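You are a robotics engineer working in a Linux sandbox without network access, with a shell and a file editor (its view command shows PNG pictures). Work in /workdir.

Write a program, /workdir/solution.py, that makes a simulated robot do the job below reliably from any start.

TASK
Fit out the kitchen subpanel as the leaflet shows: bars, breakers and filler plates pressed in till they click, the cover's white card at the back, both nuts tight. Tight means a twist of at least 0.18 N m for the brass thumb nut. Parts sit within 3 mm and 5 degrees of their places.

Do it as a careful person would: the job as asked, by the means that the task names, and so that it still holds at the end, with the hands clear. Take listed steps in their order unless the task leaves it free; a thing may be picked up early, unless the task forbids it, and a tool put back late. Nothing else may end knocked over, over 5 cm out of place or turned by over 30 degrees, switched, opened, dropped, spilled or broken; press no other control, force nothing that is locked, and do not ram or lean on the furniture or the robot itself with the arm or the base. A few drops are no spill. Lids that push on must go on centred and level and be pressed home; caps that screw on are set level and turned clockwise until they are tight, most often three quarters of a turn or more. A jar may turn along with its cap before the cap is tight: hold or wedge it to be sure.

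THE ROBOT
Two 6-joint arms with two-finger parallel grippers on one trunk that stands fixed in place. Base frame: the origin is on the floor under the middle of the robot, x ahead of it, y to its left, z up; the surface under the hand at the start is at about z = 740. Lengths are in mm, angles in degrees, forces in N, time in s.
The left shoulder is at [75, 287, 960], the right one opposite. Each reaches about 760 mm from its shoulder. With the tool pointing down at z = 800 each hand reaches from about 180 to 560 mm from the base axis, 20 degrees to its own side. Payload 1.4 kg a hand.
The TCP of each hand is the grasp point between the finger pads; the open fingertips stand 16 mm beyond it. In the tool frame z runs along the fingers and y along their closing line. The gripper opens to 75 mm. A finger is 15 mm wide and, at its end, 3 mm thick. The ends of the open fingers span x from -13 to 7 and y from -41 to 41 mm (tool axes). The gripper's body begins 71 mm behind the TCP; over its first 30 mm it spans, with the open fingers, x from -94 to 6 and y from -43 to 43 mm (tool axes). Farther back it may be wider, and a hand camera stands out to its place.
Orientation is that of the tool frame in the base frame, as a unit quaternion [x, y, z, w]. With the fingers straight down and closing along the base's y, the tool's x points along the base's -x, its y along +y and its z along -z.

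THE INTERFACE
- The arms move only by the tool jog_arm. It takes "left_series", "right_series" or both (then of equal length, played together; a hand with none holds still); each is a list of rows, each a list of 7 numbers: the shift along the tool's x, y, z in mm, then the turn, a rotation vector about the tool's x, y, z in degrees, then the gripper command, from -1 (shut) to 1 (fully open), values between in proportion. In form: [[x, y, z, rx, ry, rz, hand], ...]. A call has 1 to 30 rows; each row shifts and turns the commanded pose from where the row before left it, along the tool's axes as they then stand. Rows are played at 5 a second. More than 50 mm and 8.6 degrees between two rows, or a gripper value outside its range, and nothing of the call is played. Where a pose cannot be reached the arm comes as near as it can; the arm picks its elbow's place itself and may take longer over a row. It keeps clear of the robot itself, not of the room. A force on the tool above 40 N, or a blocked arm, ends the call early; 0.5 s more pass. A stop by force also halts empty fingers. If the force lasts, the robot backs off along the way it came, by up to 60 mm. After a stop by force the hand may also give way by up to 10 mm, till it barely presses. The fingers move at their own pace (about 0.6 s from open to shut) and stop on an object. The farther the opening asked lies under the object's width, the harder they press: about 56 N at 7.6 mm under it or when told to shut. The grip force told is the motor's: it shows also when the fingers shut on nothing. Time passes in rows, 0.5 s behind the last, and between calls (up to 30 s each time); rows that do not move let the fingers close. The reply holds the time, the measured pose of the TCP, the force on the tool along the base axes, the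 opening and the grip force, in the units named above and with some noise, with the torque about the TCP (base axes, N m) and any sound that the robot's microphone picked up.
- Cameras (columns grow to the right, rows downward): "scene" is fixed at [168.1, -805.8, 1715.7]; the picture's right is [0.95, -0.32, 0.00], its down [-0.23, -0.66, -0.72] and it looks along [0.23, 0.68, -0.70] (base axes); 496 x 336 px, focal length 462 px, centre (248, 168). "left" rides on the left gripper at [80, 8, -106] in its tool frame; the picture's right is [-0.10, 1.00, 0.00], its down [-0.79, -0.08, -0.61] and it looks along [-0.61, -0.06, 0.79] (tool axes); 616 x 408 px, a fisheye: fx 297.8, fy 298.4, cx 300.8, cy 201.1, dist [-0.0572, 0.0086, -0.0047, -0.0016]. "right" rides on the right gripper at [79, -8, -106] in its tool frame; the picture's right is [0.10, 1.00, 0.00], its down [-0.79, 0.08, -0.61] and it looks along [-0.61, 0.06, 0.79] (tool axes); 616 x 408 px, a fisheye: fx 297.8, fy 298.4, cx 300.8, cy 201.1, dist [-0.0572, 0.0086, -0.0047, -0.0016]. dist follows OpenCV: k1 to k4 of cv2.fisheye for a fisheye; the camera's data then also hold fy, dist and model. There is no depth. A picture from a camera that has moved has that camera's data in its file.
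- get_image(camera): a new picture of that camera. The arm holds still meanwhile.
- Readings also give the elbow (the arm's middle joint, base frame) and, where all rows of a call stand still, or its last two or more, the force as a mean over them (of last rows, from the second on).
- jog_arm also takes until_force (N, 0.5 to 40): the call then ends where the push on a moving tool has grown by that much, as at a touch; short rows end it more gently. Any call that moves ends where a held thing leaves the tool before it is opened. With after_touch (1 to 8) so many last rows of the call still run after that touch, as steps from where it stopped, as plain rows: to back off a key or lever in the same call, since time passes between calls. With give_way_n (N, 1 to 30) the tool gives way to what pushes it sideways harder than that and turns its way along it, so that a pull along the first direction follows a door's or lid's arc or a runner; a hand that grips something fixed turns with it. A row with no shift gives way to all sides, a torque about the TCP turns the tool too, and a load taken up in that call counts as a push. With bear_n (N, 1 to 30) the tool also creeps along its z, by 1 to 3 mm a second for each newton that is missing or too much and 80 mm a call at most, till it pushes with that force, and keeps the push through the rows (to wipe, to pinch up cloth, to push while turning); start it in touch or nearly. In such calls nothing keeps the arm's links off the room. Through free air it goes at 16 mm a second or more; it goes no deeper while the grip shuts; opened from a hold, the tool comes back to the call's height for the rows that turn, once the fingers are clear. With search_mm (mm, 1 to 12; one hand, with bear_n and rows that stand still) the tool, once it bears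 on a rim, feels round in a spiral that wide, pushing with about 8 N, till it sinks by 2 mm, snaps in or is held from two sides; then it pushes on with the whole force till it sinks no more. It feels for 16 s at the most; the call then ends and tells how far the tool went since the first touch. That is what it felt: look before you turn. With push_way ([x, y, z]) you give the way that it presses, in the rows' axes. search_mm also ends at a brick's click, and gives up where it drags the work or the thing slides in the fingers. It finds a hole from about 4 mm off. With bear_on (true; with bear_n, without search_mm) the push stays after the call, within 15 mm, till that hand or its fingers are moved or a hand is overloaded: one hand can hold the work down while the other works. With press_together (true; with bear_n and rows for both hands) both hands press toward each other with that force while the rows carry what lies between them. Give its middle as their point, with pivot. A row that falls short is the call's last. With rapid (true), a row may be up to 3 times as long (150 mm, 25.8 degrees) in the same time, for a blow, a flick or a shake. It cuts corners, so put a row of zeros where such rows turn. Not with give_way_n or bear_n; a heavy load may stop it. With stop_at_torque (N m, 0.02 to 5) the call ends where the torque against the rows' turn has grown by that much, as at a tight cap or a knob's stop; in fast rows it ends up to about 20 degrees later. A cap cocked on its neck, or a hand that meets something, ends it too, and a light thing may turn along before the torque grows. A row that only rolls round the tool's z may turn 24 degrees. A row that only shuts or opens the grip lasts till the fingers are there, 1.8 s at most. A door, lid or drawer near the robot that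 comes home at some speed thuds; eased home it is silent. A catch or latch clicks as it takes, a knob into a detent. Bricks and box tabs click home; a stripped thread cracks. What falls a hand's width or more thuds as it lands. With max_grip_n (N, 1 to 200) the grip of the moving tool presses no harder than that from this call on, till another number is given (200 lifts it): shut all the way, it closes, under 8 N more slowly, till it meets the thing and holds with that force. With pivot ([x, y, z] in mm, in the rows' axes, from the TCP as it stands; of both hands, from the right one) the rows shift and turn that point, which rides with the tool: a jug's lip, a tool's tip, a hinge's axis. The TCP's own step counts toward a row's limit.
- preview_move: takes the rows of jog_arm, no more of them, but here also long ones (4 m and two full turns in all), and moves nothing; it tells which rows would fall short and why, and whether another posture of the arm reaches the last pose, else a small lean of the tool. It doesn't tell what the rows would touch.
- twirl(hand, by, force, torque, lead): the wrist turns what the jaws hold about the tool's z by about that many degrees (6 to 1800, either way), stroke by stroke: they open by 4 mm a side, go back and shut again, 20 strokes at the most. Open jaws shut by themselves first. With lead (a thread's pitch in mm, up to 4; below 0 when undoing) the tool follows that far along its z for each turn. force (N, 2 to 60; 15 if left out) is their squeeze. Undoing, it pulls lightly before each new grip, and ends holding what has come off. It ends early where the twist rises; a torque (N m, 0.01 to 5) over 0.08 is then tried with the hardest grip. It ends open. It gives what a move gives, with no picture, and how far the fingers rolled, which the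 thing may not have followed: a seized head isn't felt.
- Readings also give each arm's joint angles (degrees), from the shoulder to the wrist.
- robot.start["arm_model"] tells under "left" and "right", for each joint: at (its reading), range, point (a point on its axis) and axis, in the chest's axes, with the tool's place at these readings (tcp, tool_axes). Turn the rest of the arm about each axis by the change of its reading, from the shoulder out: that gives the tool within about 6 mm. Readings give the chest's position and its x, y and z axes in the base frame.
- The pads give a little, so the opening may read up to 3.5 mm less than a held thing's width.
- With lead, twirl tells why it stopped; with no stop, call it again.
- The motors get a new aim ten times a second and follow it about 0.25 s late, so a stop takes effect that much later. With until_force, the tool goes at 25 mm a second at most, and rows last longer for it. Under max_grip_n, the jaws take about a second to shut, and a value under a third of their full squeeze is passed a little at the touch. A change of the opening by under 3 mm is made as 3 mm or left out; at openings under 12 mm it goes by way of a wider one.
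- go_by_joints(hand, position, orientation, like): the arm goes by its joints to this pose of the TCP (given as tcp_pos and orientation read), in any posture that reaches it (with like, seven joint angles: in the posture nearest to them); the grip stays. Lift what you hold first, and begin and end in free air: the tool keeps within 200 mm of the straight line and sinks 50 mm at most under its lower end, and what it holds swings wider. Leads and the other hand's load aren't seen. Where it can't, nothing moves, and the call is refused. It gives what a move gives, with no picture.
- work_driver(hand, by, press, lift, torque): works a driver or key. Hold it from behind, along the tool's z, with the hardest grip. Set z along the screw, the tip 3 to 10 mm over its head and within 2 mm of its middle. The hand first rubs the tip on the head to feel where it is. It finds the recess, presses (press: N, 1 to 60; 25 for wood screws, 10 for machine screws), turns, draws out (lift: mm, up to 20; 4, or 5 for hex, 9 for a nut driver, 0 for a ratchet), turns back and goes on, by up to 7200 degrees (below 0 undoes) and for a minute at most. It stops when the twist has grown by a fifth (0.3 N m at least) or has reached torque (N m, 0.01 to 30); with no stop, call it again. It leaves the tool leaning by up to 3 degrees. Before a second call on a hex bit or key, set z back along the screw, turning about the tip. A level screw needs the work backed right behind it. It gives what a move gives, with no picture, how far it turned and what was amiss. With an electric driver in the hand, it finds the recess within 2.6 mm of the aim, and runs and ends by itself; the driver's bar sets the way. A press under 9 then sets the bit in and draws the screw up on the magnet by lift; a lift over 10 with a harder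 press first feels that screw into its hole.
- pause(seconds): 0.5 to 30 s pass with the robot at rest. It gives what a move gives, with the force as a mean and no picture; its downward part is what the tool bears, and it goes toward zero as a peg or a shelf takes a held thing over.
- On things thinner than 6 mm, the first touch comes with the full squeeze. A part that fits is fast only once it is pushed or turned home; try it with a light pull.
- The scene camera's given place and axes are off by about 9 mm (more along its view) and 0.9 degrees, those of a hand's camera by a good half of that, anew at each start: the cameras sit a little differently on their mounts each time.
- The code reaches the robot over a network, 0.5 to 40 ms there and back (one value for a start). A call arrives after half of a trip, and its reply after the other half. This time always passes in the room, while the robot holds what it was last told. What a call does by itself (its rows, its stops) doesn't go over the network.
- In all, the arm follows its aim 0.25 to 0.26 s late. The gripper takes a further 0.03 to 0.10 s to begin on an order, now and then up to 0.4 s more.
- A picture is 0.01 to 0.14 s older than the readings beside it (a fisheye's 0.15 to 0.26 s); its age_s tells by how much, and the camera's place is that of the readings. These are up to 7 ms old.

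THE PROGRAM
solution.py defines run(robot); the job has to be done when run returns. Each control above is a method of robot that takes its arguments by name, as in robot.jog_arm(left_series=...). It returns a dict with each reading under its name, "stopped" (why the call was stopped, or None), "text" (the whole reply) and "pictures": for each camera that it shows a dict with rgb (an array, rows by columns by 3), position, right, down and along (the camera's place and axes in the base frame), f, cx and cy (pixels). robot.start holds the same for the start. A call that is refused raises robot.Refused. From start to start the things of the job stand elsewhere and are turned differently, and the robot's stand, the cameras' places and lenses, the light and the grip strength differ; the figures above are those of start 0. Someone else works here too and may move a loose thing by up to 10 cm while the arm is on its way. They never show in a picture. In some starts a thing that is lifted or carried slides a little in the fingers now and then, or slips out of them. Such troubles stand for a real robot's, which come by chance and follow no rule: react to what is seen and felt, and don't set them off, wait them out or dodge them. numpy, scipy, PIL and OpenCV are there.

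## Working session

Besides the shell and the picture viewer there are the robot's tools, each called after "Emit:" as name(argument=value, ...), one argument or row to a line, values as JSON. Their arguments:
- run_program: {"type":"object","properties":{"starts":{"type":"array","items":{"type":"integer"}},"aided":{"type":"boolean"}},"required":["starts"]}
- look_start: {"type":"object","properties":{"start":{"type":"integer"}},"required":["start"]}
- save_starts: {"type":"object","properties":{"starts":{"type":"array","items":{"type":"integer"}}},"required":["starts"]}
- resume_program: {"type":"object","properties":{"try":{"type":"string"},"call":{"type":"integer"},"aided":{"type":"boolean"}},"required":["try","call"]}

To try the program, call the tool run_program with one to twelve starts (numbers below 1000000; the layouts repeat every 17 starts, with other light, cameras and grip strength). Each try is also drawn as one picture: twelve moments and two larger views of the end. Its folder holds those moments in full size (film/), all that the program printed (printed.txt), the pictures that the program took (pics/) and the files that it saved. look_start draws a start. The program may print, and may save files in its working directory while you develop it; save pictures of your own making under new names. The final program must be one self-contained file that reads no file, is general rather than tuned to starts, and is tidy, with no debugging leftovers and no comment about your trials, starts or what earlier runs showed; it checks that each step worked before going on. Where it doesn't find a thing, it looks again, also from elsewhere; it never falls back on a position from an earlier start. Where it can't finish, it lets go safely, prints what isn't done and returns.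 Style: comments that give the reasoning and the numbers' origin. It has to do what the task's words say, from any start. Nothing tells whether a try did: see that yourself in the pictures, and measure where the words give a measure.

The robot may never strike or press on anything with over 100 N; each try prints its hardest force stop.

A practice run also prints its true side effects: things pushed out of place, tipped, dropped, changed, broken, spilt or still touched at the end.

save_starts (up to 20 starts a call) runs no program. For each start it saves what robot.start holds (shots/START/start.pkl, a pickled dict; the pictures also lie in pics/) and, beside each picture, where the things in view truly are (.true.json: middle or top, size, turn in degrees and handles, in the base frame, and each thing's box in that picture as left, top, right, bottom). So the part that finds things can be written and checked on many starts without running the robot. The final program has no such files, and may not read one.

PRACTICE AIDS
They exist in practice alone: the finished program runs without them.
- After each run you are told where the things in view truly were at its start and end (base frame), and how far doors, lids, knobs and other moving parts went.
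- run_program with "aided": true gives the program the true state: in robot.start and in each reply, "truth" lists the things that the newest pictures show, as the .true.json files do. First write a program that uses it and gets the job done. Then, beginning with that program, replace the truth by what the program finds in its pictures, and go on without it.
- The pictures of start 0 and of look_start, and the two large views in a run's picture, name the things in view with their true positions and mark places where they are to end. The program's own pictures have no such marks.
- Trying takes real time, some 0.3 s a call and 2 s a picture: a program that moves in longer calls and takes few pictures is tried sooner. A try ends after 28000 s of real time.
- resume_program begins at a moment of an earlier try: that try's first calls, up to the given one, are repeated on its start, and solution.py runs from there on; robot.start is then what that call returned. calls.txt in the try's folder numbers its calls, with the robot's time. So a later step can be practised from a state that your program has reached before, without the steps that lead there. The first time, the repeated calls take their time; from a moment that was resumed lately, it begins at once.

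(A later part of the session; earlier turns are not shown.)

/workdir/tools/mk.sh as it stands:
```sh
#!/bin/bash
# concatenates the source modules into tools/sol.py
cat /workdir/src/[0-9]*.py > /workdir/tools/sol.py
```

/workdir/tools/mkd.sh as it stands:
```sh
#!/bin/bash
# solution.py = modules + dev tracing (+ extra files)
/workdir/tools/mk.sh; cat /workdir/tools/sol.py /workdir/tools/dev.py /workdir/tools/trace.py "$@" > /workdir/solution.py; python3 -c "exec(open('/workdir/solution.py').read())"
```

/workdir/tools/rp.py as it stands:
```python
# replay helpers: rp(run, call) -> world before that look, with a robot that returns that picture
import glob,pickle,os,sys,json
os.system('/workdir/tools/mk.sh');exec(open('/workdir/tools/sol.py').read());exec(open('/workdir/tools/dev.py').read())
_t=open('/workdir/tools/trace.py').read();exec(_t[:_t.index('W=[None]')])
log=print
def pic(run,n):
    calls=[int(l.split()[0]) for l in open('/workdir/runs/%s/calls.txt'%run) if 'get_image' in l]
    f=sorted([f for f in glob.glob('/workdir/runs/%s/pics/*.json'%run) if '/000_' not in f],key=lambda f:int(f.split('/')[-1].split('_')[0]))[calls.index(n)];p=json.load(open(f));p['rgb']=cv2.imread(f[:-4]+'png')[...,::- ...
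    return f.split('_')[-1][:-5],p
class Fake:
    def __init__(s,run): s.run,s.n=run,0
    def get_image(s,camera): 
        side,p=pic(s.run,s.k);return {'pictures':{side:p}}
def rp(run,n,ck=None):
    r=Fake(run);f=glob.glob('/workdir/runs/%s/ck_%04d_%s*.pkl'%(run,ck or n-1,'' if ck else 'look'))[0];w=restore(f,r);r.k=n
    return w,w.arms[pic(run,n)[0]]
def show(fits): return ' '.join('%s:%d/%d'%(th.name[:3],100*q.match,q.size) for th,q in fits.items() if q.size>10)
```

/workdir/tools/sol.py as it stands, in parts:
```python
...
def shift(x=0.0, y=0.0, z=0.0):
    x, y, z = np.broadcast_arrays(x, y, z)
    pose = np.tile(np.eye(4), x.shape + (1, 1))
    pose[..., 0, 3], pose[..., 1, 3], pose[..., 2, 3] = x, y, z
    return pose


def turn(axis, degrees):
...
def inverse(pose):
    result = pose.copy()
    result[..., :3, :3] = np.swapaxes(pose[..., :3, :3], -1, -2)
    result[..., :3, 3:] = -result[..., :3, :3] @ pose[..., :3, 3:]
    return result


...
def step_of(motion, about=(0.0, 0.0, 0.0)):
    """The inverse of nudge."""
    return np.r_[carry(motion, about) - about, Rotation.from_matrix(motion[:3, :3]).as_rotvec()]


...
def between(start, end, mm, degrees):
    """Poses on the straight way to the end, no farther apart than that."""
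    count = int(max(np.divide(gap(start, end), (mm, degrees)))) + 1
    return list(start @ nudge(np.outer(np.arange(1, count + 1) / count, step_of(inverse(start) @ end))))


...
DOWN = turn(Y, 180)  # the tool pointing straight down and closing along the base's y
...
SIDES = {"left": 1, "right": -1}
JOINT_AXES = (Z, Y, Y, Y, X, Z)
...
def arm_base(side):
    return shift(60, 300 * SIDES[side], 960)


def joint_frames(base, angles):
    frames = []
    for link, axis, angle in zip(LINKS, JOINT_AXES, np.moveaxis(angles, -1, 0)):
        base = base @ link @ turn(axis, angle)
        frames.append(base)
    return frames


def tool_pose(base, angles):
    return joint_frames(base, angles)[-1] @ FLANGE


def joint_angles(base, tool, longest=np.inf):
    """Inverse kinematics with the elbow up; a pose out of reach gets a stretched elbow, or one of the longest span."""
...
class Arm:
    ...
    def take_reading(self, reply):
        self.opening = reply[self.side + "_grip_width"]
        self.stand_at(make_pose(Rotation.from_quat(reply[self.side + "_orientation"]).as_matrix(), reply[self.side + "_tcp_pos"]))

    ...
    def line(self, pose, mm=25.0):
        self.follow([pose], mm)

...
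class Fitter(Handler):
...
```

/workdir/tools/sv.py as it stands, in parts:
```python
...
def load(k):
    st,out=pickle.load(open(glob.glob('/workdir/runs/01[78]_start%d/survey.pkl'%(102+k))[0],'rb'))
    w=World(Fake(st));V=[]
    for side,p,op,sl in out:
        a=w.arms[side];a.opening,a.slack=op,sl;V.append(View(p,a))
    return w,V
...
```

```bash
cd /workdir; grep -h "! 296\|! 262" runs/025_start*/log.txt | cut -c150-400; ls runs/02[234]*/fr.pkl; cat > tools/t31.py <<'EOF'
exec(open('/workdir/tools/rp.py').read())
np.set_printoptions(precision=2)
def J(base,q):
    fr=joint_frames(base,q);p=tool_pose(base,q)[:3,3]
    return np.array([np.r_[np.cross(f[:3,a],p-f[:3,3])/1000,f[:3,a]] for f,a in zip(fr,JOINT_AXES)]).T
for f in glob.glob('/workdir/runs/02*/fr.pkl'):
    D=pickle.load(open(f,'rb'))
    for side in SIDES:
        base=arm_base(side);groups=[];
        for s,tag,c0,c1,a,b,F,t,st in D:
            if s!=side: continue
            if tag=='big': groups.append([]);continue
            q=joint_angles(base,b);dq=np.radians(joint_angles(base,c1)-q)
            groups[-1].append((np.linalg.inv(J(base,q)).T[:3]*dq,np.array(F),np.degrees(dq)))
        A=[];B=[]
        for g in groups:
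            if not g: continue
            a=np.array([x[0] for x in g]);b=np.array([x[1] for x in g]);A.append((a-a.mean(0)).reshape(-1,6));B.append((b-b.mean(0)).ravel())
            dq=np.array([x[2] for x in g]);print('  dq mean',dq.mean(0),'sd',dq.std(0),'F',b.mean(0))
        A=np.vstack(A);B=np.hstack(B);k=np.linalg.lstsq(A,B,rcond=None)[0];r=B-A@k
        print(f[-22:],side,'kp',k,'+-',np.sqrt(np.diag(np.linalg.inv(A.T@A)))*r.std(),'res %.2f of %.2f'%(r.std(),B.std()))
EOF
python3 tools/t31.py
```

```text
is now the measured one 
 is now the measured one heard: snap
runs/024_start1/fr.pkl
  dq mean [-0.03  0.09 -0.13 -0.02 -0.03 -0.17] sd [0.13 0.27 0.25 0.22 0.15 0.16] F [-0.01 -0.03 -0.08]
  dq mean [-0.09 -0.08  0.08 -0.11 -0.03  0.03] sd [0.13 0.35 0.36 0.27 0.18 0.13] F [0.45 0.04 0.16]
  dq mean [-0.09 -0.13  0.23 -0.2  -0.04  0.01] sd [0.11 0.35 0.3  0.26 0.16 0.13] F [ 0.07  0.01 -0.04]
runs/024_start1/fr.pkl left kp [-23.13 -15.87 -13.16  10.11  -3.3    5.33] +- [ 22.14   4.53   4.41   8.93 106.74  18.44] res 1.26 of 1.32
  dq mean [ 0.03 -0.03  0.02 -0.01  0.02  0.03] sd [0.13 0.32 0.26 0.19 0.17 0.19] F [ 0.03  0.06 -0.01]
  dq mean [ 0.03 -0.22  0.29 -0.16 -0.02  0.09] sd [0.13 0.34 0.36 0.27 0.23 0.2 ] F [ 0.57 -0.09 -0.09]
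  dq mean [-0.02 -0.14  0.2  -0.06 -0.18  0.07] sd [0.1  0.35 0.3  0.25 0.12 0.16] F [ 0.21 -0.03  0.02]
runs/024_start1/fr.pkl right kp [-28.67 -18.34 -20.68  21.13 130.59  -5.98] +- [ 23.55   4.14   4.1    8.82 107.46  15.71] res 1.22 of 1.32
```

```bash
cd /workdir; cat > tools/x11.py <<'EOF'

def Jac(base,q):
    fr=joint_frames(base,q);p=tool_pose(base,q)[:3,3]
    return np.array([np.r_[np.cross(f[:3,a],p-f[:3,3])/1000,f[:3,a]] for f,a in zip(fr,JOINT_AXES)]).T
def _run(robot):
    w=Fitter(robot);arm=w.arms['left'];out=[];cmd=[arm.read.copy()];base=arm.base
    def go(path,tag):
        rows=[]
        for b in path:
            st=step_of(inverse(cmd[0])@b);rows.append([*st[:3].tolist(),*np.degrees(st[3:]).tolist(),-1.]);cmd[0]=b
        r=robot.jog_arm(left_series=rows);arm.take_reading(r)
        out.append((tag,cmd[0],arm.read,r['left_ft_force'],r['left_torque'],r['stopped']))
        if r['stopped']: cmd[0]=arm.read
        return np.array(r['left_ft_force'])
    for k,P in enumerate([shift(300,232,765)@DOWN,shift(300,232,765)@turn(Y,25)@DOWN,shift(470,225,765)@turn(Y,-28)@DOWN,shift(400,225,765)@turn(X,-25)@turn(Z,20)@DOWN]):
        U=shift(z=150)@P;go(between(cmd[0],U,30,6)+[U],(k,'free'));go(between(U,P,30,6)+[P]*3,(k,'free'))
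        for d in range(5,100,5):
            F=go([shift(z=-d)@P]*4,(k,'down'))
            if np.linalg.norm(F)>20: break
        Q=cmd[0];q=joint_angles(base,Q)
        for j,s in itertools.product((1,2,3,4),(1,-1)):
            go([tool_pose(base,q+s*np.eye(6)[j]*[0,1,1,2.5,2.5,0][j])]*4,(k,'joint'))
        go(between(cmd[0],P,15,6)+[P]*3,(k,'free'));go(between(P,U,30,6),(k,'free'))
    pickle.dump(out,open('st.pkl','wb'))
EOF
tools/mkd.sh tools/x11.py
```

```text
(no output)
```

Emit:
run_program(
  starts=[1],
  aided=true,
)

```text
start 1: the program ran to its end; ended at 123 s after 83 calls; force stops 0; side effects: none; picture: runs/026_start1/film.png
truly, at the start (base frame, mm): subpanel enclosure middle [355.0, 49.0, 775.0], turned 3.0 degrees; subpanel cover middle [388.0, 440.0, 753.0], turned -18.0 degrees; black double breaker middle [295.0, -127.0, 782.0], turned -90.0 degrees; red single breaker middle [405.0, -117.0, 782.0], turned -90.0 degrees; red single breaker middle [295.0, -250.0, 782.0], turned -90.0 degrees; yellow single breaker middle [405.0, -223.0, 782.0], turned -90.0 degrees; blue single breaker middle [295.0, -195.0, 782.0], turned -90.0 degrees; green single breaker middle [405.0, -170.0, 782.0], turned -90.0 degrees; blue single breaker middle [295.0, -305.0, 782.0], turned -90.0 degrees; white neutral bar middle [480.0, -168.0, 761.0], turned -90.0 degrees; green ground bar middle [553.0, -248.0, 756.0], turned -154.0 degrees; white filler plate middle [397.0, -270.0, 756.0], turned -90.0 degrees; white filler plate middle [397.0, -320.0, 756.0], turned -90.0 degrees; brass thumb nut middle [497.0, -312.0, 757.0], turned -168.0 degrees; brass thumb nut middle [544.0, 5.0, 748.0], turned 57.0 degrees; breaker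 carrier middle [390.0, -215.0, 748.0], turned -90.0 degrees
truly, at the end (base frame, mm): subpanel enclosure middle [355.0, 49.0, 775.0], turned 3.0 degrees; subpanel cover middle [388.0, 440.0, 753.0], turned -18.0 degrees; black double breaker middle [295.0, -127.0, 782.0], turned -90.0 degrees; red single breaker middle [405.0, -117.0, 782.0], turned -90.0 degrees; red single breaker middle [295.0, -250.0, 782.0], turned -90.0 degrees; yellow single breaker middle [405.0, -223.0, 782.0], turned -90.0 degrees; blue single breaker middle [295.0, -195.0, 782.0], turned -90.0 degrees; green single breaker middle [405.0, -170.0, 782.0], turned -90.0 degrees; blue single breaker middle [295.0, -305.0, 782.0], turned -90.0 degrees; white neutral bar middle [480.0, -168.0, 761.0], turned -90.0 degrees; green ground bar middle [553.0, -248.0, 756.0], turned -154.0 degrees; white filler plate middle [397.0, -270.0, 756.0], turned -90.0 degrees; white filler plate middle [397.0, -320.0, 756.0], turned -90.0 degrees; brass thumb nut middle [497.0, -312.0, 757.0], turned -168.0 degrees; brass thumb nut middle [544.0, 5.0, 748.0], turned 57.0 degrees; breaker carrier middle [390.0, -215.0, 748.0], turned -90.0 degrees
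```

```bash
cd /workdir; cat > tools/t32.py <<'EOF'
exec(open('/workdir/tools/rp.py').read())
np.set_printoptions(precision=1)
def J(base,q):
    fr=joint_frames(base,q);p=tool_pose(base,q)[:3,3]
    return np.array([np.r_[np.cross(f[:3,a],p-f[:3,3])/1000,f[:3,a]] for f,a in zip(fr,JOINT_AXES)]).T
D=pickle.load(open('runs/026_start1/st.pkl','rb'));base=arm_base('left');A=[];B=[]
for tag,c,r,F,T,st in D:
    q=joint_angles(base,r);dq=joint_angles(base,c)-q;tau=-J(base,q).T@np.r_[F,T]
    if tag[0] in(1,3) and tag[1]!='free': print(tag,'dq',dq,'tau',tau,'F',np.array(F),'T',np.round(T,2).tolist(),'p',r[:3,3])
    A.append(dq);B.append(tau)
A,B=np.array(A),np.array(B)
for j in range(6):
    k=np.polyfit(np.radians(A[:,j]),B[:,j],1);print(j,k,'res %.2f of %.2f'%((B[:,j]-np.polyval(k,np.radians(A[:,j]))).std(),B[:,j].std()))
EOF
python3 tools/t32.py
```

```text
(1, 'down') dq [ 0.2  0.1  0.1 -0.3 -0.1 -0.2] tau [-0.1 -0.2 -0.3 -0.1 -0.1  0. ] F [-0.6  0.5 -0.3] T [-0.01, 0.0, 0.02] p [299.9 231.5 761.4]
(1, 'down') dq [ 0.1  0.9  0.1 -1.1 -0.1 -0.2] tau [ 0.2  0.6 -0.3 -0.7  0.1  0. ] F [-1.5 -0.3  3.5] T [0.03, -0.09, -0.03] p [299.9 231.7 761.1]
(1, 'down') dq [ 0.1  1.4  0.3 -2.1 -0.1 -0.2] tau [ 0.3  1.3  0.  -0.9  0.3 -0. ] F [-0.9 -0.9  5.9] T [-0.01, -0.1, -0.01] p [299.9 231.8 760.9]
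(1, 'down') dq [ 0.1  2.   0.5 -3.1 -0.1 -0.2] tau [ 0.2  1.9  0.2 -1.1  0.2 -0. ] F [-0.5 -0.5  8.1] T [0.05, -0.12, -0.01] p [300.  231.6 760.6]
(1, 'down') dq [ 0.1  2.3  1.  -4.3 -0.1 -0.2] tau [ 0.   2.9  1.  -1.1  0.1 -0. ] F [ 1.4 -0.3 10.8] T [0.06, -0.14, -0.04] p [300.5 231.5 760.2]
(1, 'down') dq [ 0.   2.7  1.4 -5.3 -0.1 -0.2] tau [ 0.   3.5  1.6 -1.1  0.2 -0. ] F [ 2.6 -0.7 12.3] T [0.05, -0.14, -0.05] p [301.1 231.6 759.6]
(1, 'down') dq [ 0.   3.3  1.6 -6.3 -0.1 -0.1] tau [-0.2  4.1  1.8 -1.3  0.1  0. ] F [ 3.2  0.  14.4] T [0.07, -0.14, -0.06] p [301.3 231.6 759.4]
(1, 'down') dq [-0.   3.9  1.7 -7.2  0.1  0.1] tau [-0.2  5.1  2.4 -1.5  0.2 -0. ] F [ 4.6 -0.5 17.5] T [0.05, -0.17, -0.03] p [301.4 231.7 759.2]
(1, 'down') dq [-0.1  4.3  2.  -8.4  0.2  0.1] tau [-0.2  5.3  2.2 -1.8  0.2  0. ] F [ 4.1 -0.1 18.8] T [0.06, -0.17, -0.09] p [301.4 231.4 759.1]
(1, 'down') dq [-0.   4.8  2.3 -9.5  0.2  0.1] tau [-0.2  6.3  2.8 -2.   0.2  0. ] F [ 5.2 -0.2 21.7] T [0.05, -0.24, -0.06] p [301.4 231.4 759.1]
(1, 'joint') dq [-0.   5.5  2.3 -9.9  0.2  0.1] tau [-0.3  6.7  3.5 -1.7  0.2  0. ] F [ 7.3 -0.7 22.1] T [0.06, -0.24, -0.08] p [299.5 231.6 758.8]
(1, 'joint') dq [-0.1  3.8  2.2 -9.6  0.4  0.2] tau [-0.5  5.8  3.2 -1.4  0.1  0.1] F [ 6.9  0.3 19. ] T [0.06, -0.12, -0.09] p [301.  231.2 759.4]
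(1, 'joint') dq [-0.4  5.2  2.4 -9.   0.8  0.3] tau [-0.4  6.6  3.6 -1.6  0.3 -0. ] F [ 7.4 -0.2 21.7] T [0.02, -0.22, -0.02] p [298.9 231.7 758.9]
(1, 'joint') dq [-0.3  4.8  1.4 -9.6  0.8  0.3] tau [-0.   5.6  2.2 -2.1  0.4  0. ] F [ 3.7 -0.7 20.5] T [-0.01, -0.17, -0.07] p [301.7 230.9 759.2]
(1, 'joint') dq [-0.4  4.5  2.4 -7.5  0.8  0.2] tau [-0.2  6.1  3.  -1.8  0.4 -0. ] F [ 6.  -0.8 20.9] T [0.04, -0.17, -0.03] p [299.6 231.5 759.2]
(1, 'joint') dq [ -0.4   4.7   2.3 -12.    0.9   0.2] tau [-0.5  6.7  3.1 -2.1  0.2  0. ] F [ 6.1  0.4 23.1] T [0.01, -0.21, -0.04] p [301.7 230.8 758.8]
(1, 'joint') dq [-0.1  4.8  2.2 -9.6  2.6 -0.3] tau [ 0.1  6.5  3.3 -1.7  0.6 -0.1] F [ 6.2 -2.  21.6] T [-0.04, -0.24, 0.0] p [300.7 231.7 759.1]
(1, 'joint') dq [-0.1  4.9  2.2 -9.5 -1.8 -0. ] tau [-0.4  6.1  2.9 -1.8  0.1  0. ] F [ 6.1  0.4 20.6] T [0.13, -0.16, -0.08] p [300.8 230.1 759.4]
(3, 'down') dq [-0.   0.4 -0.1 -0.1 -0.1 -0.1] tau [-0.   0.2  0.2  0.1 -0.  -0. ] F [ 0.4 -0.1  0.3] T [0.05, -0.01, 0.01] p [400.3 225.2 762. ]
(3, 'down') dq [-0.   0.7 -0.1 -0.3  0.1 -0.1] tau [-0.2  0.8  0.3 -0.1  0.   0. ] F [-0.3  0.6  2.4] T [0.08, -0.04, -0.02] p [400.9 225.1 759. ]
(3, 'down') dq [-0.   1.4 -0.  -1.1  0.1 -0.1] tau [-0.1  0.8 -0.4 -0.7  0.2  0. ] F [-2.7  0.8  4.2] T [0.06, -0.04, -0.01] p [400.9 225.1 758.8]
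(3, 'down') dq [-0.2  2.1 -0.1 -1.8  0.6 -0.1] tau [-0.2  1.9  0.1 -0.8  0.3  0. ] F [-2.6  1.2  7.2] T [0.1, -0.11, -0.02] p [400.7 224.3 758.8]
(3, 'down') dq [-0.5  2.6  0.  -2.6  1.4 -0. ] tau [-0.2  2.4  0.1 -1.   0.5 -0. ] F [-3.3  1.4  9.3] T [0.13, -0.09, -0.03] p [400.7 224.2 758.6]
(3, 'down') dq [-0.5  3.3  0.1 -3.4  1.5 -0. ] tau [-0.4  3.   0.3 -1.1  0.5  0. ] F [-3.4  2.  11.1] T [0.13, -0.11, -0.04] p [400.7 224.3 758.4]
(3, 'down') dq [-0.9  3.7  0.4 -4.4  2.3  0. ] tau [-1.2  4.1  0.8 -1.2  0.6  0. ] F [-3.5  4.2 14.6] T [0.12, -0.14, -0.01] p [401.  224.6 758.1]
(3, 'down') dq [-1.1  4.1  0.7 -5.7  2.7 -0. ] tau [-1.1  4.5  0.7 -1.4  0.7 -0.1] F [-4.2  4.1 16.1] T [0.11, -0.18, 0.05] p [401.1 224.8 757.8]
(3, 'down') dq [-1.4  4.5  0.9 -6.7  3.3 -0. ] tau [-1.7  5.1  0.9 -1.6  0.6 -0. ] F [-4.6  6.  18.4] T [0.16, -0.16, 0.02] p [401.2 225.1 757.6]
(3, 'down') dq [-1.5  5.1  1.1 -7.7  3.6  0. ] tau [-1.8  6.2  1.3 -1.8  0.9  0. ] F [-4.8  6.3 21.5] T [0.13, -0.24, -0.03] p [401.3 225.1 757.5]
(3, 'joint') dq [-1.6  6.   1.3 -7.9  3.6 -0.5] tau [-2.7  7.5  2.9 -1.2  0.9 -0.1] F [-1.3  8.1 23.6] T [0.15, -0.16, 0.01] p [401.2 225.  757.4]
(3, 'joint') dq [-1.6  3.9  1.4 -8.1  3.7 -0.3] tau [-2.   5.5  1.5 -1.4  0.7 -0.1] F [-3.   6.5 18.8] T [0.13, -0.1, 0.03] p [401.6 225.1 757.8]
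(3, 'joint') dq [-1.7  5.1  2.1 -7.7  3.8 -0.4] tau [-2.3  6.6  2.5 -1.1  0.8 -0.1] F [-1.3  7.1 21.1] T [0.16, -0.09, 0.01] p [401.1 225.1 757.6]
(3, 'joint') dq [-1.7  4.6  0.9 -8.6  3.9 -0.3] tau [-2.1  5.8  1.3 -1.7  0.8 -0. ] F [-4.2  7.  20.2] T [0.1, -0.15, 0.02] p [401.8 225.  757.8]
(3, 'joint') dq [-1.8  4.6  1.7 -6.   4.  -0.4] tau [-2.3  6.3  2.7 -0.8  0.7 -0.1] F [ 0.   6.7 19.2] T [0.14, -0.11, 0.02] p [401.2 225.2 757.8]
(3, 'joint') dq [ -1.9   4.8   1.3 -10.3   4.3  -0.3] tau [-2.7  6.7  2.  -1.6  0.8 -0.1] F [-3.1  8.5 22.5] T [0.11, -0.08, 0.02] p [401.8 225.1 757.6]
(3, 'joint') dq [-1.4  5.1  1.2 -7.9  5.7 -0.6] tau [-2.   6.3  2.4 -1.1  0.9 -0.1] F [-1.2  6.1 20.1] T [0.04, -0.11, 0.0] p [401.4 225.2 757.6]
(3, 'joint') dq [-1.7  4.8  1.5 -8.2  1.7 -0.3] tau [-2.6  6.   1.5 -1.6  0.6 -0. ] F [-3.6  8.3 20.6] T [0.14, -0.11, 0.01] p [401.4 224.6 758.2]
0 [76.9  0.1] res 0.25 of 0.78
1 [75.  -0.2] res 0.44 of 2.66
2 [80.3 -0.1] res 0.47 of 1.25
3 [10.  -0.1] res 0.31 of 0.67
4 [10.4  0.1] res 0.11 of 0.28
5 [7.2 0. ] res 0.04 of 0.05
```

```bash
cd /workdir; cat > tools/t33.py <<'EOF'
exec(open('/workdir/tools/rp.py').read())
D=pickle.load(open('runs/024_start1/fr.pkl','rb'))
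im=np.full((600,1200,3),255,np.uint8);col={'small':(200,0,0),'up':(0,150,0),'down':(0,0,220),'loop':(0,140,200),'big':(0,0,0)}
for j in range(6):
    ox,oy=200+400*(j%3),150+300*(j//3);cv2.line(im,(ox-190,oy),(ox+190,oy),(180,)*3);cv2.line(im,(ox,oy-140),(ox,oy+140),(180,)*3);cv2.line(im,(ox-45,oy+140),(ox+45,oy-140),(220,)*3)
    for s,tag,c0,c1,a,b,F,t,st in D:
        base=arm_base(s);qa,qb,qc=(joint_angles(base,p) for p in(a,b,c1))
        x,y=np.clip((qc-qa)[j],-3,3),(qc-qb)[j]
        cv2.circle(im,(int(ox+x*60),int(oy-y*187)),2,col[tag],-1 if s=='left' else 1)
cv2.imwrite('v/m.png',im)
EOF
python3 tools/t33.py
```

```text
(no output)
```

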